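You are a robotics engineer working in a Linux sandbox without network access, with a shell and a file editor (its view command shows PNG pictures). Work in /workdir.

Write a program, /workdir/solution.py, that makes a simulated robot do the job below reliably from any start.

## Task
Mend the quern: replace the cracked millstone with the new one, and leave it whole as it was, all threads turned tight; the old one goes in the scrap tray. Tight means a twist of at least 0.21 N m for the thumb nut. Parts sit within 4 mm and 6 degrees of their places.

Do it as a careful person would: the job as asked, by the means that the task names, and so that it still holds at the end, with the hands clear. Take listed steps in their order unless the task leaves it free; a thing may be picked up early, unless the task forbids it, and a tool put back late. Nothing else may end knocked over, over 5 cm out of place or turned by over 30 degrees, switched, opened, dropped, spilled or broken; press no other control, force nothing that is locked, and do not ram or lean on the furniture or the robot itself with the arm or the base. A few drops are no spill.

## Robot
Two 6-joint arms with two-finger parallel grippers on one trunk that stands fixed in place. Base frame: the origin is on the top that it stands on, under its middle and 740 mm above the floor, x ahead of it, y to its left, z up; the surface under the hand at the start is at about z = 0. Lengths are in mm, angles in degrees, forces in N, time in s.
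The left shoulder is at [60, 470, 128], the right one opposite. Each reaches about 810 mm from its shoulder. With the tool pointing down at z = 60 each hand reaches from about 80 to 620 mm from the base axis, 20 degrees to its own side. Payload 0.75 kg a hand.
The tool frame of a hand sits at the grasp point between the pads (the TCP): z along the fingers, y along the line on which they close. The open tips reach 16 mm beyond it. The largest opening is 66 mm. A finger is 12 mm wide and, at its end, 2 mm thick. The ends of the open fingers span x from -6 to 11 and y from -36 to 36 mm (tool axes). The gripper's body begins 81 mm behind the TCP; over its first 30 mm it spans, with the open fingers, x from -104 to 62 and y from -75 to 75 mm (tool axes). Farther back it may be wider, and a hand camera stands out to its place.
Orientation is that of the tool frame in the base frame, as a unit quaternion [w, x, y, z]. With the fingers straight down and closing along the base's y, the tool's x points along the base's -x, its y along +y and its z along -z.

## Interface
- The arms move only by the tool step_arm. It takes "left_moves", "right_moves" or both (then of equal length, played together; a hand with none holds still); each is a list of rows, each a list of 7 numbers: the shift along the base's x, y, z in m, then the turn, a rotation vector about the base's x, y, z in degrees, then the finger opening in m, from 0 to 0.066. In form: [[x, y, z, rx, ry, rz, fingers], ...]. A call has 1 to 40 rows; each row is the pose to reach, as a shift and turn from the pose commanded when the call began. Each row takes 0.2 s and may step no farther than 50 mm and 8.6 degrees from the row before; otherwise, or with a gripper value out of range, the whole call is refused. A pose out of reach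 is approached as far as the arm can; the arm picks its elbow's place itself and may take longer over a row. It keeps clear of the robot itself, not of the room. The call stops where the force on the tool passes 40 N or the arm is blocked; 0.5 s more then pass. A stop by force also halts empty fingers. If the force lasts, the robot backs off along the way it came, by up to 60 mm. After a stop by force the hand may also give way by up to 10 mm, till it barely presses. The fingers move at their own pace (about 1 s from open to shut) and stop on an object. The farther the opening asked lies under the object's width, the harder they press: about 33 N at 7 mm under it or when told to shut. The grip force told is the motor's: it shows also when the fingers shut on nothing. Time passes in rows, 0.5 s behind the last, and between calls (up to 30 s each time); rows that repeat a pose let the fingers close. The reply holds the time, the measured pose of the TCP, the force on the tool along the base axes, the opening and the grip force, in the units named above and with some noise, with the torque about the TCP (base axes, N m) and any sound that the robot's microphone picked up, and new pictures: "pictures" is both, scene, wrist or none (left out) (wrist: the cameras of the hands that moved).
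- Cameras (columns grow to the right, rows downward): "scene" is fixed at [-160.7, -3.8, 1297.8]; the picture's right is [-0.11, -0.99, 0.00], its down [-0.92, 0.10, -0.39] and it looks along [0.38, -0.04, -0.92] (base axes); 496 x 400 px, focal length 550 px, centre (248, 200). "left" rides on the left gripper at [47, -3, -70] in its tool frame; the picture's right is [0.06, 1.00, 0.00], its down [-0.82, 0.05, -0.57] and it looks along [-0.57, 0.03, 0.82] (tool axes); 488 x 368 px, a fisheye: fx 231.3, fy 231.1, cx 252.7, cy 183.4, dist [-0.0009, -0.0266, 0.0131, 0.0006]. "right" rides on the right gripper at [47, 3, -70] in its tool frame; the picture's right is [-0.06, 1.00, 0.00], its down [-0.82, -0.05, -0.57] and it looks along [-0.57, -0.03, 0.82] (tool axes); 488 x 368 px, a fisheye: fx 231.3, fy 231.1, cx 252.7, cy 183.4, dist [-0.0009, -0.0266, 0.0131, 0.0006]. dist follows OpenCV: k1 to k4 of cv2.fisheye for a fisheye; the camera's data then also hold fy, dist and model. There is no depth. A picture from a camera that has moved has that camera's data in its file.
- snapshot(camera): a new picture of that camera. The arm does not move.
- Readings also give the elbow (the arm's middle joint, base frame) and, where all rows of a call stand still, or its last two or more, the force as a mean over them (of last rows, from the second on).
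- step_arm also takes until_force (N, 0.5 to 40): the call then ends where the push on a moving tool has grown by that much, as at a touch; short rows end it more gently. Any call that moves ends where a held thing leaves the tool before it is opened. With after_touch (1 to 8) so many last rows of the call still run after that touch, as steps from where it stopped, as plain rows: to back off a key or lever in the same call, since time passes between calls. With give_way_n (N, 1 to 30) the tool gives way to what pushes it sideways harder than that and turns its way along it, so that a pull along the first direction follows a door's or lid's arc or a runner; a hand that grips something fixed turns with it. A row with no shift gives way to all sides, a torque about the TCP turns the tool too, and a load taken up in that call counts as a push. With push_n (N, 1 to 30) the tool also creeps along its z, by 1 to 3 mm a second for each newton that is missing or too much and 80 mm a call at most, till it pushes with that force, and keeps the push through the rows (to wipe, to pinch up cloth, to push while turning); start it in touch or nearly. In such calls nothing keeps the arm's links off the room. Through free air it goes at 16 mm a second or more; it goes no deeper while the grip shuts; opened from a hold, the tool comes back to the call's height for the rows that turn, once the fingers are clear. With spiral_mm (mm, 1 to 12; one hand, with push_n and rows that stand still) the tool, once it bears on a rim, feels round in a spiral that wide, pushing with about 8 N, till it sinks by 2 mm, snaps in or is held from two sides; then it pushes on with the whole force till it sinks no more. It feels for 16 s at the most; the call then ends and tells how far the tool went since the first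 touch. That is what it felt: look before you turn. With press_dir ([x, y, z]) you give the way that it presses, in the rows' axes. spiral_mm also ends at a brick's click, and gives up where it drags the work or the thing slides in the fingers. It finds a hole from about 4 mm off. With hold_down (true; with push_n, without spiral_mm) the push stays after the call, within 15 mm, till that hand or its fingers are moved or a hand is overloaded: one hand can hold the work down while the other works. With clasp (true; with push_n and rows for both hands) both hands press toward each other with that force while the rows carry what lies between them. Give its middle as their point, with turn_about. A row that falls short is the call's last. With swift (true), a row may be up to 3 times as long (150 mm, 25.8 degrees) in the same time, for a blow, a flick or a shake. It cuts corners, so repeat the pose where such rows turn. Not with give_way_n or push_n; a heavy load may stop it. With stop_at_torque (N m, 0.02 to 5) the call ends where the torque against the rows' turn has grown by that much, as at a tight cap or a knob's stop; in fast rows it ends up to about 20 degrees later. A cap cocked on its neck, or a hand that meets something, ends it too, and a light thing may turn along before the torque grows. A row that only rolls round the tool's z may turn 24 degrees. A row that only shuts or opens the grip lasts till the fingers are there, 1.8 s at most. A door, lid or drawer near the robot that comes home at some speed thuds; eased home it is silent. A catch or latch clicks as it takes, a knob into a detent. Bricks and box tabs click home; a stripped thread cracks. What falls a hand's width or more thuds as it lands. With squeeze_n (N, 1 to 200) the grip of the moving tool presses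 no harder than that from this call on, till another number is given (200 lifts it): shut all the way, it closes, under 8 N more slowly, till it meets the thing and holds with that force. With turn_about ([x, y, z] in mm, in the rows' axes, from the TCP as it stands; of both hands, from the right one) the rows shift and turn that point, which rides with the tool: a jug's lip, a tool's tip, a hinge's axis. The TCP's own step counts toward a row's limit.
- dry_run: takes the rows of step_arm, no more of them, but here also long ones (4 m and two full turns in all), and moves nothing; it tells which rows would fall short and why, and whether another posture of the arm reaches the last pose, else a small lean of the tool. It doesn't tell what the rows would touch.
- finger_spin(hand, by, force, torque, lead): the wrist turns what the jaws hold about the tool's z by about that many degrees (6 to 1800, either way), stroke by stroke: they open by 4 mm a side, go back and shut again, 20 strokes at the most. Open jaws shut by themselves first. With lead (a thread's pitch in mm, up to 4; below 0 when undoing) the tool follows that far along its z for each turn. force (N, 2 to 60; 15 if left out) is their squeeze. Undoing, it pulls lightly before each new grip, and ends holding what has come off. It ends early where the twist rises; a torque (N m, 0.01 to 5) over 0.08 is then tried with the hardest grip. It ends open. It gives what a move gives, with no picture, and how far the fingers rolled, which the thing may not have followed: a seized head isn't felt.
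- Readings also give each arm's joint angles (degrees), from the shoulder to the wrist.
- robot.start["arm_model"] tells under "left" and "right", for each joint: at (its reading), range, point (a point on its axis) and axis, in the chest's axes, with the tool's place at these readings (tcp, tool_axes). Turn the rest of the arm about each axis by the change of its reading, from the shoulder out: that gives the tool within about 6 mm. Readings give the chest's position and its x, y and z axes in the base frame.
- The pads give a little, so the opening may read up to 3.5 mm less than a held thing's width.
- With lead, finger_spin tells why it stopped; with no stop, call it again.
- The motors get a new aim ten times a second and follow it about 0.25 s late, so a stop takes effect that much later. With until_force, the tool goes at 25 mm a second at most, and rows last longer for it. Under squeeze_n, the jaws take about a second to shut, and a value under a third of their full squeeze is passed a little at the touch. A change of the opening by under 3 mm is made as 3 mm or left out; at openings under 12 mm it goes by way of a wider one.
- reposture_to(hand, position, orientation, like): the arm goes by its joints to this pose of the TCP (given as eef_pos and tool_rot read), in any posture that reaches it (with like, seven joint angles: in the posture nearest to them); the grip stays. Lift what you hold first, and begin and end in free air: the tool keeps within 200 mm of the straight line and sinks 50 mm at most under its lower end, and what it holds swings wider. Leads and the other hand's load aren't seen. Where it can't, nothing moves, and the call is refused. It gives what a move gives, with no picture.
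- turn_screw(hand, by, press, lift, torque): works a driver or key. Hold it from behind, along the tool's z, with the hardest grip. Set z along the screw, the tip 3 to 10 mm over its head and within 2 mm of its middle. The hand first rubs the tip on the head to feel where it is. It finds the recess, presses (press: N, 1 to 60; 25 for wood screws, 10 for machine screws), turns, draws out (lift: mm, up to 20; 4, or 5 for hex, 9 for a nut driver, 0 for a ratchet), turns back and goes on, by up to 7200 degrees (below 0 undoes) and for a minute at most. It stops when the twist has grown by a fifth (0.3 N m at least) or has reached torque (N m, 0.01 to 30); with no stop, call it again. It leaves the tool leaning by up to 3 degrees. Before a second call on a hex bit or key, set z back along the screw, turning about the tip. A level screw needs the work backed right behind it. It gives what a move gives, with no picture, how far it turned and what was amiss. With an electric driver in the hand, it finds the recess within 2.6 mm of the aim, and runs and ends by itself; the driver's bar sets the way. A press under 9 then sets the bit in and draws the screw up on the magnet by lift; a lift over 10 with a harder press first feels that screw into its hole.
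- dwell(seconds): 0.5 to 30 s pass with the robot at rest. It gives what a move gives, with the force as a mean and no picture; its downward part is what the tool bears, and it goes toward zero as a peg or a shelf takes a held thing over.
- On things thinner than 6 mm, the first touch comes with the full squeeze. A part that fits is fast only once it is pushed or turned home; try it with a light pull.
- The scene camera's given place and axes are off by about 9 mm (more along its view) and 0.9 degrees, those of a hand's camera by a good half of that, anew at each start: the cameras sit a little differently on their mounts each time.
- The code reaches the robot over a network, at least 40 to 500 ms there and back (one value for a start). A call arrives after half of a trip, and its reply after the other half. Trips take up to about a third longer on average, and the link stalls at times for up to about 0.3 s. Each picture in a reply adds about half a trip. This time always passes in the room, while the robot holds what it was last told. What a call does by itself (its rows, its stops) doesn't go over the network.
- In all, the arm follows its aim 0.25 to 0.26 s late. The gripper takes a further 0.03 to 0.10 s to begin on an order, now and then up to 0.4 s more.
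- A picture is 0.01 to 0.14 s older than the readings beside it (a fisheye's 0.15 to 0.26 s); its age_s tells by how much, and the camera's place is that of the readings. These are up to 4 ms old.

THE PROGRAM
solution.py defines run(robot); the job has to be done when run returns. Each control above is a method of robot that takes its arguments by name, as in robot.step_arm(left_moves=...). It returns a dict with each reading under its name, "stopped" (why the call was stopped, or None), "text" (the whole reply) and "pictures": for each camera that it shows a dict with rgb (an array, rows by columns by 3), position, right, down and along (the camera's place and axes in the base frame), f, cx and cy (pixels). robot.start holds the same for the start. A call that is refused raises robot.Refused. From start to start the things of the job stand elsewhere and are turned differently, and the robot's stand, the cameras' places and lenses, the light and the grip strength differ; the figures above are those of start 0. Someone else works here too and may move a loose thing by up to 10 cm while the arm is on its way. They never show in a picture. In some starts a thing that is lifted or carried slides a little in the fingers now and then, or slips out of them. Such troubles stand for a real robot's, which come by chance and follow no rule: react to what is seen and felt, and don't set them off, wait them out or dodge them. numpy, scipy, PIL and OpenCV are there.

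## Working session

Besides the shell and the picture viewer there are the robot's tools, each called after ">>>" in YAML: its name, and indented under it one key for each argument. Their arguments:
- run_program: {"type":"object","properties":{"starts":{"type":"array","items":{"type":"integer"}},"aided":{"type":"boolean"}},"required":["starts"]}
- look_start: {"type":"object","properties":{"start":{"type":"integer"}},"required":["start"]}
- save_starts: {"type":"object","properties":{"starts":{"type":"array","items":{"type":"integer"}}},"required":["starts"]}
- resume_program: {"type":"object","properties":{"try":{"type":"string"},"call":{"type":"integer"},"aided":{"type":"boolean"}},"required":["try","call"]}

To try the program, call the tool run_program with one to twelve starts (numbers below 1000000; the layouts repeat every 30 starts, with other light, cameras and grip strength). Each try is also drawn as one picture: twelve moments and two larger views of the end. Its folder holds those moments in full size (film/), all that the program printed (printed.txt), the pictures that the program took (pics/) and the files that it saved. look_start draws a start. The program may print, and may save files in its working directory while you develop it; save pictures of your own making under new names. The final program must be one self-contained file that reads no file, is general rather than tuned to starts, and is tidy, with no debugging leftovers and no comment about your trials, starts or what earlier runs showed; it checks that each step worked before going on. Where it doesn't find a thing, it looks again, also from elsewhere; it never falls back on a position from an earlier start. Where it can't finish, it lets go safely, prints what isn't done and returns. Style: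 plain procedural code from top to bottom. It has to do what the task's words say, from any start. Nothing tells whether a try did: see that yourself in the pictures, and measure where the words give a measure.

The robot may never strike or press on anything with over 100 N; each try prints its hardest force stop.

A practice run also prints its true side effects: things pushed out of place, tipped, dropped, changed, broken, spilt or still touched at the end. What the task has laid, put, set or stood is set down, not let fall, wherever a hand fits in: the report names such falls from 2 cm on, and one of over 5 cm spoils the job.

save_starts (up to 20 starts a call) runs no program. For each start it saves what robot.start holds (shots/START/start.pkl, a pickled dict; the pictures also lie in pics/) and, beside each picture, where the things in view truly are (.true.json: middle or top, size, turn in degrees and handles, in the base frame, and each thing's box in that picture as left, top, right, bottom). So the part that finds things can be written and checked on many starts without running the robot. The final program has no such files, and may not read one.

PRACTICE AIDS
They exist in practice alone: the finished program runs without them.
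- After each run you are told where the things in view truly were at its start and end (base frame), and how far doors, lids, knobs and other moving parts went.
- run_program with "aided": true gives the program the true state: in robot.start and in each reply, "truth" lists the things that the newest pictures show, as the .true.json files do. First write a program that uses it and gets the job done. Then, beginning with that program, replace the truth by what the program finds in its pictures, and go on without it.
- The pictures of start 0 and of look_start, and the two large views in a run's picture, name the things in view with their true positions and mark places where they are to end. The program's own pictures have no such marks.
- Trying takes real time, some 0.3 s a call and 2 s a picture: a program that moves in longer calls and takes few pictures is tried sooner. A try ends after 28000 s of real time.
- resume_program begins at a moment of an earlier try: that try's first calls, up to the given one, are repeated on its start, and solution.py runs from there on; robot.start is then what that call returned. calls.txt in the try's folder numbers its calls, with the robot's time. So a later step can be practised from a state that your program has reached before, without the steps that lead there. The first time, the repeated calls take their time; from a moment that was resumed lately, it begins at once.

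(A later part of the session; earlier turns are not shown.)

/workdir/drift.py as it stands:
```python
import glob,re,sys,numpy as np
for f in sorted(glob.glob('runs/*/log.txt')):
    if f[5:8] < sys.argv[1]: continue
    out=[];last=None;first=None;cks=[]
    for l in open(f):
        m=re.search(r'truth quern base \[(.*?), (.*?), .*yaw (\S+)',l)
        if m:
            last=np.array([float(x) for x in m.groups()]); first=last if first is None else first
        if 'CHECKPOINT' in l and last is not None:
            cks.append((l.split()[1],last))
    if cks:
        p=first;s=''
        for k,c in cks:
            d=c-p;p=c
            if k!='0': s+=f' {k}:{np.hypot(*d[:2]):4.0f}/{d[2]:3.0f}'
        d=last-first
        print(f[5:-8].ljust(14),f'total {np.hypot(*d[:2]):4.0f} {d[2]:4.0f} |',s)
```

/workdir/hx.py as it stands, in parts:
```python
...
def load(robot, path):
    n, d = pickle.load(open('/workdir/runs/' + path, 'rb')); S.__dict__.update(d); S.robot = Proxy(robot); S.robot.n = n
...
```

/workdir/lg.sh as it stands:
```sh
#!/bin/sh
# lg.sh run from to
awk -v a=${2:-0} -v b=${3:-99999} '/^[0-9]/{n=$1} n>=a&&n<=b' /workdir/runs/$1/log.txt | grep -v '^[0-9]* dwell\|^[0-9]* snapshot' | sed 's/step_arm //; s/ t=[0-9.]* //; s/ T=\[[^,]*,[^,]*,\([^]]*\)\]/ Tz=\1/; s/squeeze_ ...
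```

```bash
cd /workdir && sh lg.sh 035_start32 274 324 175; python3 drift.py 035
```

```text
 scrap tray seen 0.92 [ 252.7 -141.4 8.8] yaw -4.1 tilt 0.0 change [ 0.6 7.5 -2. -0. 0. -0.3]
 truth quern base [305.0, 54.0, 75.0] yaw -108.0 tilt 0
 truth millstone [319.0, 292.0, 40.0] yaw -125.0 tilt 0
 truth cracked millstone [249.0, -151.0, 44.0] yaw 41.0 tilt 0
 truth quern crank [399.0, 197.0, 36.0] yaw 0.0 tilt 0
 truth thumb nut [242.0, 228.0, 18.0] yaw 104.0 tilt 0
 truth scrap tray [251.0, -140.0, 22.0] yaw -94.0 tilt 0
 CHECKPOINT 3 274
275 r rows=5 at=[ 252.5 -146.2 203.1] tilt=[-16.6 11.2] j7=1.2 F=[0.6, 0.4, -2.2] Tz= 0.0 w=51.8/0.1
276 r rows=15 at=[ 289.5 -437.7 258.2] tilt=[ 0.1 -1.1] j7=-2.2 F=[1.8, 2.1, 2.1] Tz= 0.02 w=51.8/0.0
277 l rows=18 at=[432.7 231.6 190.9] tilt=[ -7. -14.5] j7=10.1 F=[-4.0, 2.4, -1.6] Tz= -0.02 w=52.5/0.1
278 l rows=21 at=[560.4 38.4 131.8] tilt=[-21.1 -23. ] j7=-0.7 F=[-6.0, 5.1, -1.8] Tz= 0.0 w=52.5/0.2
 new millstone seen 0.36 [612.3 -33.9 11. ] yaw 0.1 tilt 4.4 change [ 52.2 -72.1 -0. -1.6 4.8 -107. ]
 stone tilt 0.31 [562. 33.7 11.2] yaw 107.1 tilt 13.1
281 l rows=10 at=[562.1 36.7 195.2] tilt=[-22.6 -24.7] j7=-0.3 F=[-5.8, 3.8, -2.3] Tz= -0.02 w=52.5/0.1
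282 l rows=18 at=[460.7 185. 208.9] tilt=[-10.1 -17.7] j7=9.6 F=[3.1, -4.4, 1.2] Tz= 0.0 w=52.5/0.0
283 l rows=11 at=[287.1 441.1 251.3] tilt=[-0.1 -1. ] j7=2.1 F=[3.8, -0.4, 1.4] Tz= 0.01 w=52.5/0.1
 new millstone spotted 0.47 [317.8 46.6 11. ] yaw 17.4 tilt 0.0
286 l rows=18 at=[311.7 130. 181.2] tilt=[0.9 0.3] j7=68.1 F=[-3.1, 3.9, -2.0] Tz= -0.04 w=52.5/0.0
287 l rows=6 at=[322.8 46.8 167.6] tilt=[0.3 0.3] j7=77.6 F=[-3.9, 5.0, -1.9] Tz= -0.01 w=52.5/0.0
288 l rows=3 at=[321. 46.1 136.3] tilt=[0.1 0.2] j7=78.0 F=[4.1, -7.1, 1.1] Tz= 0.04 w=52.5/0.1
 new millstone seen 0.39 [311.5 59.8 11. ] yaw 38.8 tilt 0.1 change [-6.3 13.3 -0. 0. 0.1 21.4]
 stone tilt 0.36 [313.1 43.3 11. ] yaw 17.4 tilt 7.0
291 l rows=4 at=[319.4 47.4 201.3] tilt=[0.2 0.2] j7=78.6 F=[-4.3, 5.5, -2.7] Tz= 0.0 w=52.5/0.1
292 l rows=18 at=[298.2 347.2 249. ] tilt=[-0.4 -1.3] j7=28.4 F=[2.8, -1.1, 2.3] Tz= -0.03 w=52.5/0.0
293 l rows=7 at=[287. 440.5 252.3] tilt=[ 0.1 -0.6] j7=2.1 F=[2.8, -0.2, 1.5] Tz= 0.0 w=52.5/0.1
 new millstone spotted 0.46 [317.9 46.5 11. ] yaw 17.2 tilt 0.0
296 l rows=23 at=[321.4 51.3 160.3] tilt=[1.2 0.9] j7=77.2 F=[-3.2, 4.8, -1.8] Tz= -0.03 w=52.5/0.1
297 l rows=3 at=[321.7 44.7 141.3] tilt=[-0.2 -0.2] j7=77.8 F=[3.8, -6.1, 0.4] Tz= -0.01 w=52.5/0.1
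 new millstone seen 0.41 [311.3 59.6 10.8] yaw 38.3 tilt 0.2 change [-6.6 13.1 -0.2 0.1 0.2 21.1]
 stone tilt 0.40 [318.9 40.5 11.8] yaw 17.2 tilt 13.9
300 l rows=4 at=[320.8 45.7 198.3] tilt=[0.3 0.1] j7=77.8 F=[-4.0, 6.2, -2.9] Tz= -0.01 w=52.5/0.0
301 l rows=24 at=[288.7 439.1 258.9] tilt=[-0.4 -1.4] j7=1.8 F=[2.4, 0.2, 1.0] Tz= 0.02 w=52.5/0.0
 new millstone spotted 0.45 [317.8 46.5 11. ] yaw 17.4 tilt 0.0
304 l rows=18 at=[314.1 127.5 182.9] tilt=[0.4 0.1] j7=68.1 F=[-3.0, 3.3, -1.2] Tz= -0.01 w=52.5/0.0
305 l rows=7 at=[319.5 48.3 165. ] tilt=[0.3 0.2] j7=77.7 F=[-2.2, 5.6, -2.4] Tz= 0.03 w=52.5/0.0
306 l rows=3 at=[321.7 45. 142.6] tilt=[-0.5 -0.3] j7=78.1 F=[0.5, -0.9, 1.8] Tz= 0.0 w=52.5/0.1
 new millstone seen 0.39 [311.3 59.6 10.8] yaw 38.1 tilt 0.2 change [-6.5 13.1 -0.2 0.1 0.2 20.7]
 stone tilt 0.33 [322.8 40. 12.2] yaw 17.3 tilt 13.9
309 l rows=4 at=[320.9 46.3 203.2] tilt=[-0.2 -0.2] j7=78.4 F=[-3.6, 7.2, -2.8] Tz= -0.02 w=52.5/0.0
310 l rows=18 at=[297.3 349.8 247.1] tilt=[-0.5 -1.3] j7=27.7 F=[2.9, -2.1, 1.2] Tz= -0.05 w=52.5/0.0
311 l rows=7 at=[289.9 438.9 254. ] tilt=[-0.2 -1.1] j7=2.3 F=[3.3, -0.7, 2.2] Tz= 0.0 w=52.5/0.1
 new millstone spotted 0.45 [317.7 46.7 11. ] yaw 17.6 tilt 0.0
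314 l rows=23 at=[320.8 49.4 163.3] tilt=[0.9 0.6] j7=78.1 F=[-3.3, 5.9, -2.6] Tz= 0.0 w=52.5/0.0
315 l rows=3 at=[321.2 47.5 136.9] tilt=[0.2 0.1] j7=77.9 F=[3.9, -6.8, 1.0] Tz= -0.01 w=52.5/0.0
 new millstone seen 0.51 [311.3 59.1 11. ] yaw 31.3 tilt 0.1 change [-6.4 12.4 -0. -0.1 0.1 13.6]
 stone tilt 0.00 [311.3 59.1 11. ] yaw 31.3 tilt 0.1
 stone turn [(-61, np.float64(0.4)), (60, np.float64(-3.0)), (180, np.float64(-3.1))]
318 l rows=9 at=[313.3 57.5 137.9] tilt=[-0.3 -0.1] j7=29.6 F=[3.4, -5.3, 0.5] Tz= 0.0 w=52.5/0.1
319 l rows=5 at=[313.3 57. 81.2] tilt=[0. 0.2] j7=30.0 F=[0.1, -1.2, 1.9] Tz= 0.0 w=52.5/0.0
 new millstone seen 0.38 [294.1 53.7 10.6] yaw 8.0 tilt 0.2 change [-17.2 -5.4 -0.4 0.2 0.2 68.6]
 stone tilt 0.00 [311.3 59.1 11. ] yaw -60.6 tilt 0.2
322 l rows=4 at=[312.8 59.5 133.9] tilt=[0.4 0.2] j7=29.8 F=[0.5, -0.1, -1.3] Tz= 0.01 w=52.5/0.0
 new millstone seen 1.00 [337.9 51.2 11.1] yaw 67.9 tilt 0.4 change [ 26.6 -7.9 0.1 0.6 0.1 128.5]
 stone tilt 0.00 [337.9 51.2 11.1] yaw 67.9 tilt 0.4
 stone turn [(157, np.float64(8.9)), (-84, np.float64(0.8)), (36, np.float64(-1.8))]
 calls 324 real 653 cpu 40
035_start32    total    1   -1 |  1:   1/ -1 2:   0/  0 3:   0/  0
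035_start33    total    5    2 |  1:   0/  0 2:   0/  0 3:   1/  0 4:   0/  0 5:   0/  0 6:   6/  2
035_start39    total    6    1 |  1:   3/  2 2:   0/  0 3:   1/  0 4:   0/  0 5:   0/  0 6:   5/ -1
035_start40    total    3   -1 |  1:   2/  0 2:   0/  0 3:   1/  0 4:   0/  0 5:   0/  0 6:   2/ -1
035_start41    total    7   -4 |  1:   1/ -1 2:   0/  0 3:   0/  0 4:   1/  0 5:   0/  0 6:   5/ -3
035_start46    total    1    0 |  1:   0/  0 2:   0/  0 3:   1/  0 4:   0/  0 5:   0/  0 6:   1/  0
```

```bash
cd /workdir && sh lg.sh 035_start40 140 234 190
```

```text
 quern seen 0.77 [289.6 80.1 10.9] yaw -106.4 tilt 0.0
 thumb nut seen 0.89 [289.4 80.1 130.5] yaw -106.4 tilt 0.0 change [-0.2 0. 1.3 0. -0. 0. ]
142squeeze_n=20 l rows=2 at=[289.4 80.1 148.9] tilt=[-0.1 -0.1] j7=-159.6 F=[1.6, -1.8, -2.5] Tz= -0.01 w=29.2/17.6
143 l rows=8 at=[290. 79.5 149.6] tilt=[-0.5 -0.6] j7=-0.3 F=[3.6, -6.6, -0.2] Tz= 0.0 w=29.2/17.4
144 l rows=8 at=[289.4 80.8 150.2] tilt=[-0.2 -0.4] j7=160.0 F=[2.1, -3.9, -0.3] Tz= -0.01 w=29.2/17.9
 stroke from 7.443847170880716
 truth thumb nut [295.0, 82.0, 140.0] yaw -46.0 tilt 1
 truth quern base [292.0, 73.0, 75.0] yaw -107.0 tilt 0
145 l rows=4 at=[288.4 82.6 156.8] tilt=[0.3 0.1] j7=160.1 F=[1.0, -1.3, -2.4] Tz= 0.03 w=29.2/17.9
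146 l rows=3 at=[288.3 82.6 164.7] tilt=[ 0. -0.1] j7=160.1 F=[-0.2, -0.9, -3.0] Tz= 0.0 w=29.2/17.6
147 l rows=5 at=[288.1 82.9 188.9] tilt=[0.2 0. ] j7=160.1 F=[-0.8, 1.0, -2.8] Tz= -0.03 w=29.2/17.8
 thumb nut seen 0.90 [288. 83.3 171. ] yaw -146.6 tilt 0.3 change [-0.1 0.3 0.2 0. 0. 0. ]
150 l rows=2 at=[288.2 82.4 201.4] tilt=[-0.1 -0.1] j7=160.1 F=[-0.7, 2.1, -2.1] Tz= -0.01 w=26.0/0.0
151 l rows=2 at=[288.2 82.3 201.7] tilt=[-0.1 -0.1] j7=160.1 F=[-0.8, 0.2, -1.6] Tz= 0.02 w=51.9/0.0
152 l rows=3 at=[289.2 80.8 232.8] tilt=[-0.2 -0.1] j7=160.0 F=[-3.7, 4.2, -2.1] Tz= 0.0 w=51.9/0.0
 quern seen 0.95 [289.6 80.2 11.1] yaw -106.4 tilt 0.0
 thumb nut seen 0.15 [290. 80. 123.] yaw -146.7 tilt 0.0 change [ 0.5 -0.2 -8.6 0. 0. 0. ]
 thumb nut seen 0.00 [288.1 82.7 11. ] yaw -146.6 tilt 0.0 change [0. 0. 0. 0. 0. 0.]
157 l rows=18 at=[290.6 301.8 247. ] tilt=[-0.4 -1.3] j7=71.4 F=[2.9, -3.6, 2.0] Tz= 0.03 w=51.9/0.1
158 l rows=15 at=[287.5 440. 255.7] tilt=[-0. -0.9] j7=0.7 F=[3.2, -0.8, 0.3] Tz= 0.02 w=51.9/0.1
 thumb nut spotted 0.96 [150.2 158.2 11. ] yaw -0.0 tilt 0.0
161 l rows=20 at=[148.1 162.9 188.7] tilt=[0.5 0.2] j7=74.1 F=[-1.1, 4.0, -1.1] Tz= -0.01 w=51.9/0.0
162 l rows=6 at=[151.1 152.8 118.7] tilt=[-0.2 -0.1] j7=74.6 F=[0.5, 0.1, 1.8] Tz= -0.01 w=51.9/0.0
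 thumb nut seen 0.77 [152.4 157.2 11.4] yaw -0.0 tilt 0.0 change [ 2.1 -1. 0.4 0. -0. -0. ]
165 l rows=9 at=[153.7 157.1 116.7] tilt=[-0.2 -0.1] j7=119.1 F=[1.1, -3.9, 0.5] Tz= 0.0 w=51.9/0.0
166 l rows=6 at=[153.2 158.4 54.2] tilt=[0.3 0.1] j7=118.9 F=[0.5, -0.9, 2.2] Tz= -0.02 w=51.9/0.1
 thumb nut seen 0.71 [152.6 157.2 11. ] yaw 0.0 tilt 0.1 change [ 0.2 -0. -0.3 0. -0. 0. ]
169 l rows=4 at=[153.3 158.1 32.9] tilt=[0.7 0.2] j7=118.5 F=[-0.1, -0.6, 3.0] Tz= -0.01 w=51.9/0.0
170 l rows=2 at=[152.1 157.9 31.1] tilt=[0.3 0.2] j7=118.6 F=[0.9, -1.3, 1.9] Tz= 0.02 w=51.9/0.0
 thumb nut seen 0.85 [152.9 157.4 10.4] yaw 0.0 tilt 0.1 change [ 0.3 0.3 -0.6 0. -0. -0. ]
173squeeze_n=20 l rows=2 at=[151.5 157.7 29.9] tilt=[ 0.1 -0.3] j7=119.8 F=[0.3, -0.6, 2.8] Tz= -0.01 w=29.1/17.8
174 l rows=3 at=[150.7 161.4 38.2] tilt=[ 0.4 -0.1] j7=118.9 F=[-0.5, -1.1, -2.7] Tz= -0.01 w=29.1/17.7
175 l rows=5 at=[152. 156.7 56. ] tilt=[ 0.2 -0.1] j7=119.4 F=[-0.4, -0.1, -3.0] Tz= -0.01 w=29.1/18.3
 thumb nut seen 0.70 [152.7 157.5 36.3] yaw -0.0 tilt 0.2 change [-0.8 1.2 -0.6 0. -0. -0. ]
178 l rows=7 at=[150.2 158. 202.6] tilt=[-0.2 -0.2] j7=119.7 F=[0.9, 0.7, -2.1] Tz= -0.04 w=13.3/0.0 STOPPED stopped in row 7 (left hand): the held thing left the tool; the commanded pose is
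179 l rows=2 at=[150.4 157.6 203.1] tilt=[-0.2 -0.2] j7=119.7 F=[-0.3, 0.8, -1.5] Tz= -0.01 w=52.4/0.2
180 l rows=3 at=[149.3 159.3 237.7] tilt=[-1.1 -0.6] j7=119.8 F=[0.7, -0.7, -2.1] Tz= -0.02 w=52.4/0.1
 thumb nut seen 0.77 [151.9 157.5 10.9] yaw 0.1 tilt 0.0 change [ 1.1 -1.3 -0.1 0. -0. 0. ]
183 l rows=10 at=[151.8 157. 119.2] tilt=[-0.7 -0.4] j7=119.2 F=[0.0, -1.0, 1.9] Tz= -0.01 w=52.4/0.1
 thumb nut seen 0.69 [151.6 157.4 11.4] yaw 0.1 tilt 0.0 change [-0.3 -0.1 0.5 0. -0. -0. ]
186 l rows=6 at=[151.7 157. 57.4] tilt=[-0.2 -0.1] j7=119.5 F=[-0.5, -0.8, 2.2] Tz= 0.02 w=52.4/0.0
 thumb nut seen 0.69 [151.7 157.1 11.1] yaw 0.1 tilt 0.1 change [ 0.2 -0.3 -0.3 0. -0. 0. ]
189 l rows=4 at=[152.1 157.4 34.7] tilt=[0.2 0.2] j7=119.0 F=[-0.1, -0.5, 2.5] Tz= 0.03 w=52.4/0.0
190 l rows=2 at=[151.8 157.3 32.1] tilt=[0.1 0.2] j7=119.0 F=[0.0, -1.2, 2.4] Tz= -0.01 w=52.4/0.0
 thumb nut seen 0.80 [151.8 157.3 10.6] yaw 0.1 tilt 0.1 change [ 0.1 0.2 -0.5 0. -0. 0. ]
193squeeze_n=20 l rows=2 at=[152.2 157.8 31.1] tilt=[ 0.3 -0.1] j7=119.4 F=[0.1, -0.6, 6.5] Tz= -0.03 w=29.1/19.2
194 l rows=3 at=[151.5 158.5 40.6] tilt=[-0. 0.] j7=119.2 F=[0.2, -1.0, -2.4] Tz= 0.03 w=29.1/18.9
195 l rows=4 at=[152.1 157.4 58. ] tilt=[ 0. -0.] j7=119.2 F=[0.6, 0.1, -2.9] Tz= 0.0 w=29.1/19.2
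 thumb nut seen 0.70 [151.9 157.4 37. ] yaw 0.0 tilt 0.3 change [ 0.2 0.8 -0.7 0. -0. -0. ]
198 l rows=7 at=[151.9 158.4 176.6] tilt=[-0.3 -0.2] j7=119.7 F=[0.3, 0.5, -2.9] Tz= 0.02 w=0.0/0.1 STOPPED stopped in row 6 (left hand): the held thing left the tool; the commanded pose is 
199 l rows=2 at=[152.2 158.5 176.8] tilt=[-0.3 -0.2] j7=119.6 F=[0.9, 0.1, -1.5] Tz= 0.03 w=52.2/0.1
200 l rows=3 at=[151.6 160.1 210. ] tilt=[-1. -0.5] j7=119.7 F=[-0.4, -0.7, -1.4] Tz= 0.03 w=52.2/0.1
 thumb nut seen 0.82 [140.9 164.8 11.1] yaw -0.0 tilt 0.0 change [-10.8 6.4 0.1 0. -0. -0.4]
203 l rows=8 at=[140.7 163.9 122.6] tilt=[-3.3 2.4] j7=117.2 F=[0.3, -0.6, 2.0] Tz= -0.03 w=52.2/0.1
 thumb nut seen 0.72 [140.5 164.4 11.4] yaw 0.0 tilt 0.1 change [-0.4 -0.4 0.3 0. -0. 0. ]
206 l rows=6 at=[141.4 165.5 56.3] tilt=[-3. 2.7] j7=115.3 F=[0.0, -0.5, 1.9] Tz= 0.0 w=52.2/0.1
 thumb nut seen 0.64 [140.7 164.1 11.1] yaw 0.0 tilt 0.1 change [ 0.1 -0.3 -0.3 0. -0. 0. ]
209 l rows=4 at=[141.3 165.6 35. ] tilt=[-2.7 2.8] j7=115.4 F=[0.8, -1.2, 2.1] Tz= -0.03 w=52.2/0.0
210 l rows=2 at=[140.6 164.6 31.5] tilt=[-2.6 2.8] j7=115.4 F=[-0.4, 0.0, 1.8] Tz= -0.04 w=52.2/0.1
 thumb nut seen 0.69 [140.8 164.2 10.7] yaw 0.0 tilt 0.1 change [ 0.1 0.1 -0.3 0. -0. 0. ]
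213squeeze_n=20 l rows=2 at=[139. 164.3 30.9] tilt=[-2.6 3.1] j7=115.6 F=[0.3, -0.4, 2.9] Tz= -0.02 w=28.4/18.5
214 l rows=3 at=[137.7 167.4 39.5] tilt=[-2.2 3.3] j7=115.6 F=[0.5, -1.1, -4.7] Tz= 0.03 w=28.4/18.1
215 l rows=4 at=[139.3 164.6 57.2] tilt=[-2.8 2.9] j7=116.2 F=[0.8, -0.8, -3.9] Tz= 0.0 w=28.4/18.5
 thumb nut seen 0.84 [139.6 165.2 36.4] yaw -0.0 tilt 0.3 change [-1.6 0.9 -1.1 0. -0. -0. ]
218 l rows=7 at=[139.4 165.6 200. ] tilt=[-2.8 2.7] j7=118.9 F=[-1.2, -0.4, -3.8] Tz= 0.01 w=28.4/18.8
219 l rows=14 at=[368.6 233.9 197.1] tilt=[-1.9 4.1] j7=65.7 F=[-3.7, 1.8, -2.6] Tz= 0.03 w=28.4/17.8
220 l rows=10 at=[369.9 233.5 62.7] tilt=[-1.8 4.1] j7=63.9 F=[0.6, -0.5, 1.1] Tz= 0.01 w=28.4/18.6
 thumb nut seen 0.75 [370.2 234.3 40.5] yaw -15.3 tilt 0.3 change [ 0.2 0.1 -0.8 -0. -0. -0. ]
223 l rows=5 at=[366.9 235.7 41.4] tilt=[-1.4 4.3] j7=63.9 F=[-0.1, -0.6, 0.9] Tz= -0.02 w=28.4/17.9
224 l rows=2 at=[366.8 236. 35.5] tilt=[-1.7 3.9] j7=63.9 F=[0.7, -0.1, 0.8] Tz= 0.0 w=28.4/18.0
225 l rows=2 at=[366.1 236.6 30.1] tilt=[-1.4 4.2] j7=64.0 F=[0.4, 0.3, 6.4] Tz= -0.02 w=28.4/18.5
226 l rows=2 at=[365.9 236.6 29.4] tilt=[-1.5 4.1] j7=64.0 F=[-3.7, 4.3, 17.6] Tz= -0.03 w=28.4/18.3
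227 l rows=2 at=[365.9 236.6 29.4] tilt=[-1.7 3.8] j7=64.0 F=[2.0, -0.3, 13.2] Tz= -0.04 w=28.4/18.3
 thumb nut seen 0.74 [366.5 237.5 7.7] yaw -15.0 tilt 0.2 change [ 0.2 0.1 0.3 0. -0. -0. ]
230 l rows=2 at=[366. 236.7 29.6] tilt=[-1.7 3.8] j7=63.9 F=[-1.5, 0.5, -0.6] Tz= 0.04 w=52.4/0.0
231 l rows=4 at=[361.6 239.3 66.6] tilt=[-1.2 4.6] j7=64.4 F=[0.6, -0.3, -2.7] Tz= -0.04 w=52.4/0.0
 thumb nut seen 0.72 [365.7 236.8 9.3] yaw -11.4 tilt 0.2 change [-0.8 -0.7 1.6 0. -0. 3.6]
 truth quern base [293.0, 73.0, 75.0] yaw -107.0 tilt 0
 truth millstone [275.0, 272.0, 40.0] yaw 146.0 tilt 0
 truth cracked millstone [295.0, 82.0, 94.0] yaw -107.0 tilt 0
 truth quern crank [295.0, 80.0, 140.0] yaw -107.0 tilt 0
 truth thumb nut [370.0, 238.0, 18.0] yaw -105.0 tilt 0
 truth scrap tray [263.0, -138.0, 22.0] yaw -79.0 tilt 0
 CHECKPOINT 1 233
234 l rows=6 at=[360.4 239. 196.4] tilt=[-1.2 4.5] j7=66.5 F=[1.0, 0.1, -2.5] Tz= 0.02 w=52.4/0.0
```

```bash
cd /workdir && grep -c slipped runs/03*/printed.txt; grep "spotted" runs/03*/log.txt | cut -c1-150; cat vw.py sc.py; ls runs/035_start32/pics | grep scene
```

```text
runs/030_start34/printed.txt:0
runs/030_start35/printed.txt:1
runs/031_start35/printed.txt:0
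runs/031_start36/printed.txt:0
runs/031_start37/printed.txt:1
runs/031_start42/printed.txt:0
runs/031_start43/printed.txt:0
runs/031_start49/printed.txt:0
runs/032_start35/printed.txt:1
runs/033_start42/printed.txt:0
runs/034_start30/printed.txt:0
runs/034_start31/printed.txt:1
runs/034_start38/printed.txt:0
runs/034_start47/printed.txt:0
runs/035_start32/printed.txt:0
runs/035_start33/printed.txt:0
runs/035_start39/printed.txt:0
runs/035_start40/printed.txt:3
runs/035_start41/printed.txt:0
runs/035_start46/printed.txt:0
runs/031_start35/log.txt:    new millstone spotted 0.82 [181.8 174.5  11. ] yaw 7.5 tilt 0.0
runs/031_start35/log.txt:    scrap tray spotted 0.73 [ 272.8 -263.6   11. ] yaw 2.9 tilt 0.0
runs/031_start36/log.txt:    new millstone spotted 0.79 [194.3 289.6  11. ] yaw -18.8 tilt 0.0
runs/031_start36/log.txt:    scrap tray spotted 0.70 [ 238.9 -139.6   11. ] yaw 7.9 tilt 0.0
runs/031_start37/log.txt:    new millstone spotted 0.76 [162.9 163.1  11. ] yaw 31.3 tilt 0.0
runs/031_start37/log.txt:    scrap tray spotted 0.68 [ 202.4 -114.5   11. ] yaw -6.7 tilt 0.0
runs/031_start42/log.txt:    new millstone spotted 0.83 [232. 180.  11.] yaw 65.3 tilt 0.0
runs/031_start42/log.txt:    scrap tray spotted 0.69 [ 268.3 -228.    11. ] yaw 1.8 tilt 0.0
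runs/031_start43/log.txt:    new millstone spotted 0.76 [192.8 326.5  11. ] yaw 7.1 tilt 0.0
runs/031_start43/log.txt:    scrap tray spotted 0.83 [ 226.7 -128.5   11. ] yaw -1.8 tilt 0.0
runs/031_start49/log.txt:    new millstone spotted 0.78 [295.  182.6  11. ] yaw 45.0 tilt 0.0
runs/031_start49/log.txt:    scrap tray spotted 0.55 [ 275.3 -266.2   11. ] yaw 7.7 tilt 0.0
runs/034_start30/log.txt:    new millstone spotted 0.86 [300.  202.7  11. ] yaw 95.0 tilt 0.0
runs/034_start30/log.txt:    scrap tray spotted 0.89 [ 240.2 -213.    11. ] yaw 1.8 tilt 0.0
runs/034_start31/log.txt:    new millstone spotted 0.82 [153.6 165.9  11. ] yaw 30.4 tilt 0.0
runs/034_start31/log.txt:    scrap tray spotted 0.74 [ 209.  -149.4   11. ] yaw 85.5 tilt 0.0
runs/034_start38/log.txt:    new millstone spotted 0.79 [195.6 191.3  11. ] yaw 48.2 tilt 0.0
runs/034_start38/log.txt:    scrap tray spotted 0.80 [ 272.5 -145.2   11. ] yaw 2.3 tilt 0.0
runs/034_start47/log.txt:    new millstone spotted 0.80 [152.7 251.   11. ] yaw 49.1 tilt 0.0
runs/034_start47/log.txt:    scrap tray spotted 0.81 [ 250.6 -195.9   11. ] yaw 2.5 tilt 0.0
runs/035_start32/log.txt:    new millstone spotted 0.38 [560.1  38.2  11. ] yaw 107.1 tilt 0.0
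runs/035_start32/log.txt:    scrap tray spotted 0.75 [ 248.9 -149.7   11. ] yaw -3.4 tilt 0.0
runs/035_start32/log.txt:    new millstone spotted 0.47 [317.8  46.6  11. ] yaw 17.4 tilt 0.0
runs/035_start32/log.txt:    new millstone spotted 0.46 [317.9  46.5  11. ] yaw 17.2 tilt 0.0
runs/035_start32/log.txt:    new millstone spotted 0.45 [317.8  46.5  11. ] yaw 17.4 tilt 0.0
runs/035_start32/log.txt:    new millstone spotted 0.45 [317.7  46.7  11. ] yaw 17.6 tilt 0.0
runs/035_start33/log.txt:    new millstone spotted 0.77 [317.7 203.5  11. ] yaw 22.3 tilt 0.0
runs/035_start33/log.txt:    scrap tray spotted 0.87 [ 248.2 -146.7   11. ] yaw -4.5 tilt 0.0
runs/035_start39/log.txt:    new millstone spotted 0.82 [191.9 241.5  11. ] yaw 38.7 tilt 0.0
runs/035_start39/log.txt:    scrap tray spotted 0.74 [ 262.9 -209.8   11. ] yaw 2.5 tilt 0.0
runs/035_start40/log.txt:    new millstone spotted 0.75 [268.  271.3  11. ] yaw 57.5 tilt 0.0
runs/035_start40/log.txt:    scrap tray spotted 0.66 [ 257.1 -145.4   11. ] yaw 11.7 tilt 0.0
runs/035_start40/log.txt:    thumb nut spotted 0.96 [150.2 158.2  11. ] yaw -0.0 tilt 0.0
runs/035_start41/log.txt:    new millstone spotted 0.79 [202.5 222.7  11. ] yaw 103.1 tilt 0.0
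runs/035_start41/log.txt:    scrap tray spotted 0.63 [ 255.9 -214.7   11. ] yaw -0.2 tilt 0.0
runs/035_start46/log.txt:    new millstone spotted 0.76 [255.9 283.3  11. ] yaw 39.5 tilt 0.0
runs/035_start46/log.txt:    scrap tray spotted 0.75 [ 268.4 -157.5   11. ] yaw 3.7 tilt 0.0
"""vw.py run n1 n2 ... : montage of views (by call number) with the outlines known AFTER the view (state of next view) """
from hx import *
import argparse
a=argparse.ArgumentParser(); a.add_argument('run'); a.add_argument('n',type=int,nargs='*'); a.add_argument('-s',type=float,default=2); a.add_argument('-c',type=int,default=2); a.add_argument('-x',type=int,nargs=4); a.add_argument('-o',action='store_true')
a=a.parse_args(); make_parts()
V=pickle.load(open(f'runs/{a.run}/views.pkl','rb'))
if not a.n: print([(v.n, v.arm.name[0] if v.arm else 's') for v in V]); sys.exit()
ims=[]
for n in a.n:
    v=min(V,key=lambda v:abs(v.n-n)); items=[]
    st=getattr(v,'after',v.state)
    for p in S.parts: p.at=st[p.name][0]
    if a.o:
        for p in S.parts:
            if p.at is not None:
                P,px,_=outline(v,p.solids,p.at,screens(p)); items.append((px[usable(v,px)],(0,255,0)))
    im=draw(v,items,a.s)
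    if a.x: im=im[int(a.x[1]*a.s):int(a.x[3]*a.s),int(a.x[0]*a.s):int(a.x[2]*a.s)]
    im=im.copy(); cv2.putText(im,str(v.n),(4,16),0,0.6,(0,255,255),2); ims.append(im)
h=max(i.shape[0] for i in ims); w=max(i.shape[1] for i in ims)
ims=[cv2.copyMakeBorder(i,0,h-i.shape[0],0,w-i.shape[1],0) for i in ims]
while len(ims)%a.c: ims.append(np.zeros_like(ims[0]))
cv2.imwrite('v/a.png',np.vstack([np.hstack(ims[i:i+a.c]) for i in range(0,len(ims),a.c)]))
from hx import *
import json, multiprocessing as mp
L=[]
core.log=lambda *a:L.append(a[1])
def one(k):
    st=pickle.load(open(f'shots/{k}/start.pkl','rb')); tr={t['name']:t for t in json.load(open(f'shots/{k}/pics/000_scene.true.json'))['things']}
    S.scene_fix=np.eye(4); make_parts(); v=make_view(st['pictures']['scene'])
    T,s=search(v,S.whole,around(v,S.whole,np.array([300,0,BOARD_Z]),190),[30,30,.1,.1,.1,10]); S.base.at=T
    d=T[:2,3]-tr['thumb nut']['centre'][:2]
    o=f"{k} quern {s:.2f}"
    for p,n in ((S.new,'millstone'),(S.tray,'scrap tray')):
        spot(v,p)
        o+=f" | {n[:5]} {L[-1][8:]} {None if p.at is None else p.at[:2,3]-d-tr[n]['centre'][:2] if n in tr else p.at[:2,3]}"
    P,b=bare_board(v)
    return o,b
if __name__=='__main__':
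    ims=[]
    with mp.Pool(3) as p:
        for o,b in p.imap(one,[int(a) for a in sys.argv[1:]]): print(o); ims.append(np.pad(b[::-1,::-1]*255,1,constant_values=128).astype(np.uint8))
    while len(ims)%7: ims.append(ims[0]*0)
    cv2.imwrite('v/a.png',np.vstack([np.hstack(ims[i:i+7]) for i in range(0,len(ims),7)]))
000_scene.json
000_scene.png
009_scene.json
009_scene.png
092_scene.json
092_scene.png
094_scene.json
094_scene.png
096_scene.json
096_scene.png
328_scene.json
328_scene.png
338_scene.json
338_scene.png
346_scene.json
346_scene.png
356_scene.json
356_scene.png
```

```bash
cd /workdir && export OMP_NUM_THREADS=1; python3 vw.py 035_start32; python3 vw.py 035_start32 70 285 -s 1.6
```

```text
[(7, 's'), (11, 'l'), (14, 'l'), (17, 'l'), (20, 'l'), (24, 'l'), (27, 'l'), (30, 'l'), (33, 'l'), (36, 'l'), (41, 'r'), (44, 'r'), (47, 'r'), (50, 'r'), (53, 'r'), (56, 'r'), (60, 'r'), (63, 'r'), (66, 'r'), (70, 's'), (72, 's'), (74, 's'), (79, 'l'), (84, 'l'), (95, 'l'), (105, 'l'), (114, 'l'), (127, 'l'), (131, 'l'), (141, 'l'), (144, 'l'), (154, 'l'), (157, 'l'), (165, 'l'), (171, 'l'), (179, 'l'), (183, 'l'), (188, 'l'), (191, 'l'), (198, 'l'), (204, 'l'), (209, 'l'), (217, 'l'), (221, 'l'), (228, 'r'), (233, 'r'), (240, 'r'), (248, 'r'), (255, 'r'), (260, 'r'), (268, 'r'), (272, 'r'), (274, 'r'), (280, 'l'), (285, 's'), (290, 'l'), (295, 's'), (299, 'l'), (303, 's'), (308, 'l'), (313, 's'), (317, 'l'), (321, 'l'), (324, 'l')]
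```

View /workdir/v/a.png

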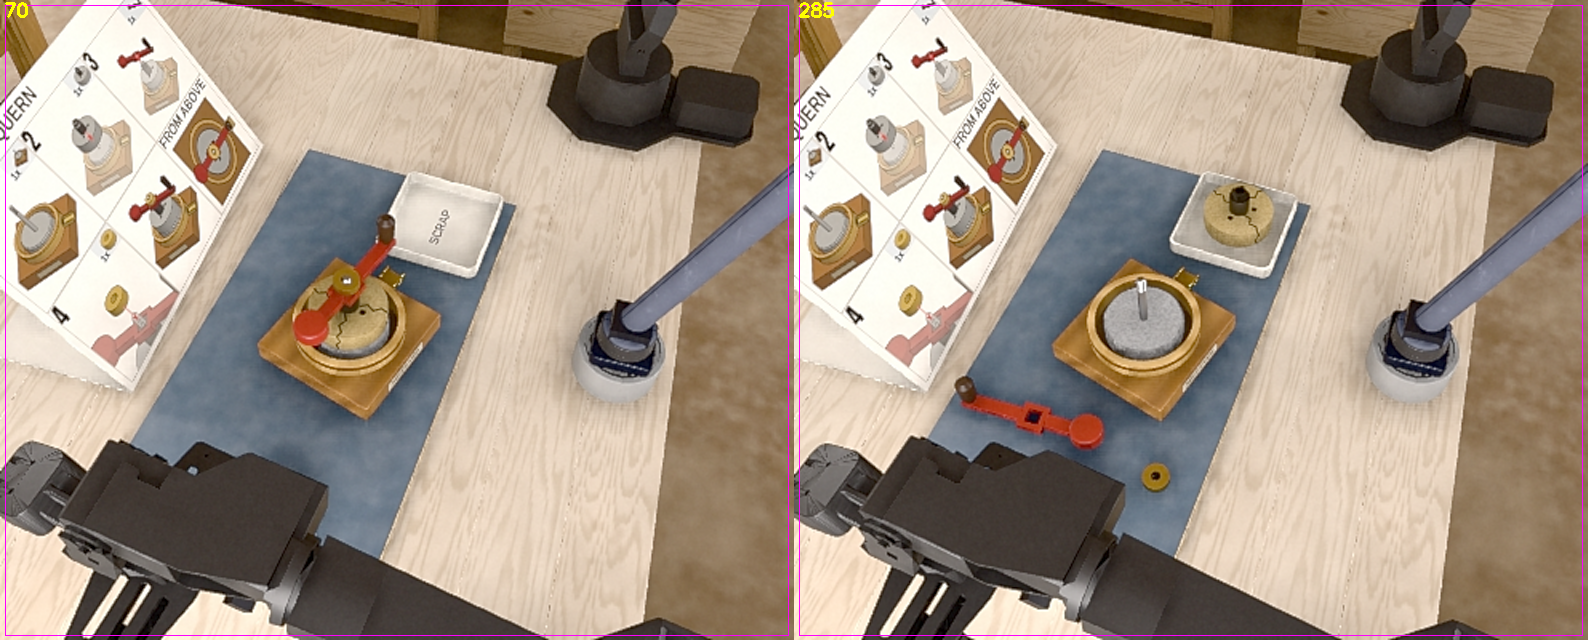

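```bash
cd /workdir && python3 - <<'E'
import glob,json,numpy as np
seen={}
for f in glob.glob('shots/*/pics/000_scene.json')+glob.glob('runs/*/pics/000_scene.json'):
    k=f.split('/')[1]; k=int(k.split('start')[-1])
    j=json.load(open(f)); seen[k]=j
for k in sorted(seen,key=lambda k:(k%30,k)):
    j=seen[k]; print(k%30,k,np.round(j['position']),np.round(j['along'],2),round(j['f']))
E
ls shots
```

```text
0 0 [-161.   -4. 1298.] [ 0.38 -0.04 -0.92] 550
0 30 [  31. -212. 1342.] [ 0.17  0.12 -0.98] 550
0 60 [ -69.  142. 1320.] [ 0.27 -0.2  -0.94] 550
1 1 [  59.   43. 1031.] [ 0.17 -0.05 -0.98] 378
1 31 [  84.  -35. 1037.] [ 0.16  0.08 -0.98] 401
1 61 [  84.   35. 1037.] [ 0.14 -0.04 -0.99] 377
2 2 [  71.  160. 1017.] [ 0.18 -0.16 -0.97] 418
2 32 [ 99. 562. 865.] [ 0.17 -0.54 -0.82] 515
2 62 [ 139. -210.  985.] [ 0.15  0.24 -0.96] 497
3 3 [ -51.  -94. 1328.] [ 0.26  0.09 -0.96] 550
3 33 [-20. -41. 972.] [ 0.32  0.08 -0.94] 461
3 63 [ 121. -248.  968.] [ 0.19  0.27 -0.94] 512
4 4 [ 142.   -3. 1027.] [ 0.1  -0.03 -0.99] 374
4 34 [  94. -185. 1008.] [ 0.15  0.21 -0.97] 465
4 64 [  95.  180. 1001.] [ 0.17 -0.2  -0.97] 431
5 5 [   9.  -20. 1069.] [ 0.23 -0.02 -0.97] 443
5 35 [  76.   36. 1081.] [ 0.14 -0.04 -0.99] 402
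5 65 [ -72.   -5. 1041.] [ 0.31 -0.04 -0.95] 448
6 6 [  70.  176. 1033.] [ 0.12 -0.15 -0.98] 373
6 36 [  17.  271. 1002.] [ 0.18 -0.24 -0.95] 398
6 66 [  52.   69. 1037.] [ 0.19  0.01 -0.98] 474
7 7 [ 100.  -99. 1056.] [ 0.13  0.08 -0.99] 458
7 37 [  31.   97. 1036.] [ 0.2  -0.14 -0.97] 405
7 67 [ -34.  -16. 1022.] [ 0.28  0.03 -0.96] 467
8 8 [ 158.  113. 1026.] [ 0.09 -0.05 -0.99] 379
8 38 [ 136.  -52. 1024.] [ 0.12  0.13 -0.98] 463
8 68 [ 56. 193. 994.] [ 0.19 -0.15 -0.97] 396
9 9 [  25.  133. 1018.] [ 0.2  -0.13 -0.97] 381
9 39 [ 140.  264. 1012.] [ 0.13 -0.22 -0.97] 440
9 69 [  13.  383. 1323.] [ 0.18 -0.26 -0.95] 550
10 10 [ 87.  49. 994.] [ 0.21  0.01 -0.98] 483
10 40 [ -6. 145. 960.] [ 0.28 -0.17 -0.95] 422
10 70 [ -54. -108. 1305.] [ 0.25  0.13 -0.96] 550
11 11 [ 122.   36. 1042.] [ 0.1  -0.05 -0.99] 359
11 41 [  77. -276.  986.] [ 0.17  0.32 -0.93] 463
11 71 [132. 283. 995.] [ 0.13 -0.25 -0.96] 425
12 12 [  21. -169.  968.] [ 0.23  0.21 -0.95] 427
12 42 [102. 142. 986.] [ 0.14 -0.15 -0.98] 407
12 72 [ -55.    8. 1325.] [ 0.25 -0.02 -0.97] 550
13 13 [ 82. 266. 998.] [ 0.11 -0.17 -0.98] 401
13 43 [ -74.   76. 1071.] [ 0.26 -0.05 -0.96] 366
13 73 [  -2. -330. 1054.] [ 0.2   0.41 -0.89] 550
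14 14 [ -48. -194.  997.] [ 0.35  0.22 -0.91] 505
14 44 [ 132.  339. 1022.] [ 0.11 -0.34 -0.93] 504
14 74 [ -27.   78. 1023.] [ 0.24 -0.08 -0.97] 372
15 15 [  -4.  240. 1354.] [ 0.18 -0.19 -0.97] 549
15 45 [ 88. 260. 996.] [ 0.16 -0.27 -0.95] 428
15 75 [ 128.   -9. 1050.] [ 0.08 -0.02 -1.  ] 363
16 16 [ 55. 305. 970.] [ 0.18 -0.29 -0.94] 414
16 46 [  98.   92. 1019.] [ 0.14 -0.09 -0.99] 375
16 76 [ 129.  149. 1020.] [ 0.1  -0.13 -0.99] 375
17 17 [ -60.   87. 1018.] [ 0.27 -0.08 -0.96] 376
17 47 [ 112.   98. 1060.] [ 0.08 -0.11 -0.99] 332
17 77 [-120.  -78. 1364.] [ 0.28  0.13 -0.95] 550
18 18 [-38. 165. 992.] [ 0.29 -0.12 -0.95] 392
18 48 [-22. 260. 984.] [ 0.24 -0.22 -0.94] 376
18 78 [ 116.   85. 1104.] [ 0.14  0.04 -0.99] 489
19 19 [ 110.  -22. 1048.] [ 0.18 -0.01 -0.98] 550
19 49 [ -51.   52. 1365.] [ 0.25 -0.06 -0.97] 550
19 79 [ -33.   -0. 1373.] [ 0.25 -0.02 -0.97] 550
0
1
10
11
12
13
14
15
16
17
18
19
2
3
30
31
32
33
34
35
36
37
38
39
4
40
41
42
43
44
45
46
47
48
49
5
6
60
61
62
63
64
65
66
67
68
69
7
70
71
72
73
74
75
76
77
78
79
8
9
```

```bash
cd /workdir; for r in 030_start35 031_start37 034_start31; do echo == $r; grep -n -B6 -A8 "held thing left\|w=[0-9.]*/0.0 .*xxxx" runs/$r/log.txt 2>/dev/null | grep -v "dwell\|snapshot" | cut -c1-200 | head -24; done; grep -l "slipped" runs/*/printed.txt | xargs grep slipped | cut -c1-90
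```

```text
== 030_start35
== 031_start37
330-    cracked millstone seen 0.76 [315.7  59.5  64. ] yaw -91.3 tilt 0.1 change [-0.2  0.3  0.1 -0.1 -0.  -0.2]
331-244 step_arm t=467.5 squeeze_n=200 r rows=2 at=[312.7  56.8 108.8] tilt=[ 13.8 -14.5] j7=-156.5 F=[2.1, 7.2, 1.7] T=[-0.31, 0.06, -0.06] w=25.7/33.1
332-245 step_arm t=469.0  r rows=3 at=[311.8  54.7 113.2] tilt=[ 13.1 -14.1] j7=-157.0 F=[0.7, 0.1, -8.8] T=[0.16, -0.08, 0.04] w=25.7/33.0
333-246 step_arm t=470.9  r rows=5 at=[311.7  55.9 128.8] tilt=[ 13.1 -14. ] j7=-157.6 F=[1.6, 3.3, -5.3] T=[-0.1, 0.11, -0.03] w=25.7/33.1
334-247 step_arm t=472.9  r rows=5 at=[312.   55.9 141.2] tilt=[ 13.2 -13.9] j7=-158.1 F=[1.3, 3.1, -7.1] T=[0.06, -0.05, 0.01] w=25.7/32.9
335-248 step_arm t=474.9  r rows=5 at=[312.1  56.  162.9] tilt=[ 13.7 -14.3] j7=-158.2 F=[-0.6, -2.8, -8.6] T=[-0.03, 0.15, -0.02] w=25.7/32.4
336:249 step_arm t=477.4  r rows=7 at=[313.7  60.7 190. ] tilt=[ 15.4 -15.5] j7=-158.6 F=[1.8, 4.1, 2.2] T=[-0.04, 0.02, 0.02] w=0.0/22.8 STOPPED stopped in row 6 (right hand): the held thing left the
337-250 step_arm t=479.4 squeeze_n=200 r rows=2 at=[313.1  59.4 190.4] tilt=[ 15.1 -15.3] j7=-158.6 F=[-0.1, 0.0, 0.9] T=[-0.07, 0.02, -0.04] w=52.3/0.1
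338-251 step_arm t=481.2  r rows=5 at=[313.3  59.1 224.6] tilt=[ 15.5 -15.7] j7=-159.6 F=[-3.3, -6.5, -2.1] T=[0.09, -0.04, 0.0] w=52.3/0.1
341-    quern seen 0.90 [315.9  57.9  10.6] yaw -91.3 tilt 0.0
342-    cracked millstone seen 0.73 [315.6  58.3  65.3] yaw -90.8 tilt 0.1 change [-0.3  0.5  0.7 -0.   0.   0.1]
343-254 step_arm t=487.4  r rows=7 at=[312.4  54.7 157. ] tilt=[ 14.1 -14.3] j7=-158.7 F=[2.3, 5.9, 1.5] T=[-0.08, -0.01, -0.02] w=52.3/0.0
== 034_start31
560-387 step_arm t=586.8 squeeze_n=20 l rows=2 at=[245.8 215.   29.9] tilt=[-0.1  0.3] j7=79.7 F=[0.2, -0.1, 0.1] T=[0.05, 0.03, -0.02] w=29.2/17.8
561-388 step_arm t=588.1  l rows=3 at=[245.9 216.6  39.6] tilt=[0.1 0.2] j7=80.2 F=[0.8, -0.1, -3.2] T=[-0.09, -0.04, 0.04] w=29.2/17.8
562-389 step_arm t=589.5  l rows=4 at=[245.4 215.3  55.8] tilt=[-0.4  0.2] j7=79.5 F=[0.3, -0.5, -2.8] T=[-0.09, -0.1, -0.02] w=29.2/17.5
565-    thumb nut seen 0.87 [244.8 215.   35.8] yaw -15.1 tilt 0.3 change [-0.   1.2 -0.9 -0.  -0.  -0. ]
566:392 step_arm t=592.5  l rows=7 at=[244.5 215.8 142.2] tilt=[-0.8 -0.1] j7=79.8 F=[0.8, 0.4, -2.2] T=[-0.06, -0.11, 0.0] w=0.0/0.0 STOPPED stopped in row 4 (left hand): the held thing left the tool
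567-393 step_arm t=594.1 squeeze_n=200 l rows=2 at=[244.6 215.3 142.5] tilt=[-0.8 -0.1] j7=79.9 F=[0.8, -0.7, 0.1] T=[0.11, 0.05, 0.01] w=51.3/0.1
568-394 step_arm t=595.4  l rows=3 at=[244.4 216.2 175.3] tilt=[-1.3 -0.5] j7=79.9 F=[0.2, -1.0, -2.2] T=[-0.11, -0.04, 0.01] w=51.3/0.1
571-    thumb nut seen 0.85 [243.4 215.5  11.8] yaw -15.0 tilt 0.0 change [-0.7  0.   0.8  0.  -0.  -0. ]
572-397 step_arm t=598.4  l rows=5 at=[243.6 215.4 120.1] tilt=[-0.2 -0.1] j7=80.5 F=[0.1, -0.5, 1.4] T=[0.08, 0.08, 0.02] w=51.3/0.0
runs/021_start10/printed.txt:The crank slipped out of the fingers; looking for it.
runs/021_start11/printed.txt:The new millstone slipped out of the fingers; looking for it.
runs/021_start14/printed.txt:The thumb nut slipped out of the fingers; looking for it.
runs/021_start14/printed.txt:The thumb nut slipped out of the fingers; looking for it.
runs/021_start14/printed.txt:The thumb nut slipped out of the fingers; looking for it.
runs/021_start14/printed.txt:The thumb nut slipped out of the fingers; looking for it.
runs/021_start14/printed.txt:The thumb nut slipped out of the fingers; looking for it.
runs/021_start14/printed.txt:The thumb nut slipped out of the fingers; looking for it.
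runs/021_start18/printed.txt:The cracked millstone slipped out of the fingers; looking for
runs/021_start35/printed.txt:The thumb nut slipped out of the fingers; looking for it.
runs/021_start35/printed.txt:The thumb nut slipped out of the fingers; looking for it.
runs/021_start35/printed.txt:The thumb nut slipped out of the fingers; looking for it.
runs/021_start35/printed.txt:The thumb nut slipped out of the fingers; looking for it.
runs/021_start35/printed.txt:The thumb nut slipped out of the fingers; looking for it.
runs/021_start35/printed.txt:The thumb nut slipped out of the fingers; looking for it.
runs/021_start4/printed.txt:The cracked millstone slipped out of the fingers; looking for 
runs/028_start14/printed.txt:The crank slipped out of the fingers; looking for it.
runs/028_start15/printed.txt:The thumb nut slipped out of the fingers; looking for it.
runs/029_start14/printed.txt:The new millstone slipped out of the fingers; looking for it.
runs/030_start35/printed.txt:The cracked millstone slipped out of the fingers; looking for
runs/031_start37/printed.txt:The cracked millstone slipped out of the fingers; looking for
runs/032_start35/printed.txt:The new millstone slipped out of the fingers; looking for it.
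runs/034_start31/printed.txt:The thumb nut slipped out of the fingers; looking for it.
runs/035_start40/printed.txt:The thumb nut slipped out of the fingers; looking for it.
runs/035_start40/printed.txt:The thumb nut slipped out of the fingers; looking for it.
runs/035_start40/printed.txt:The thumb nut slipped out of the fingers; looking for it.
```

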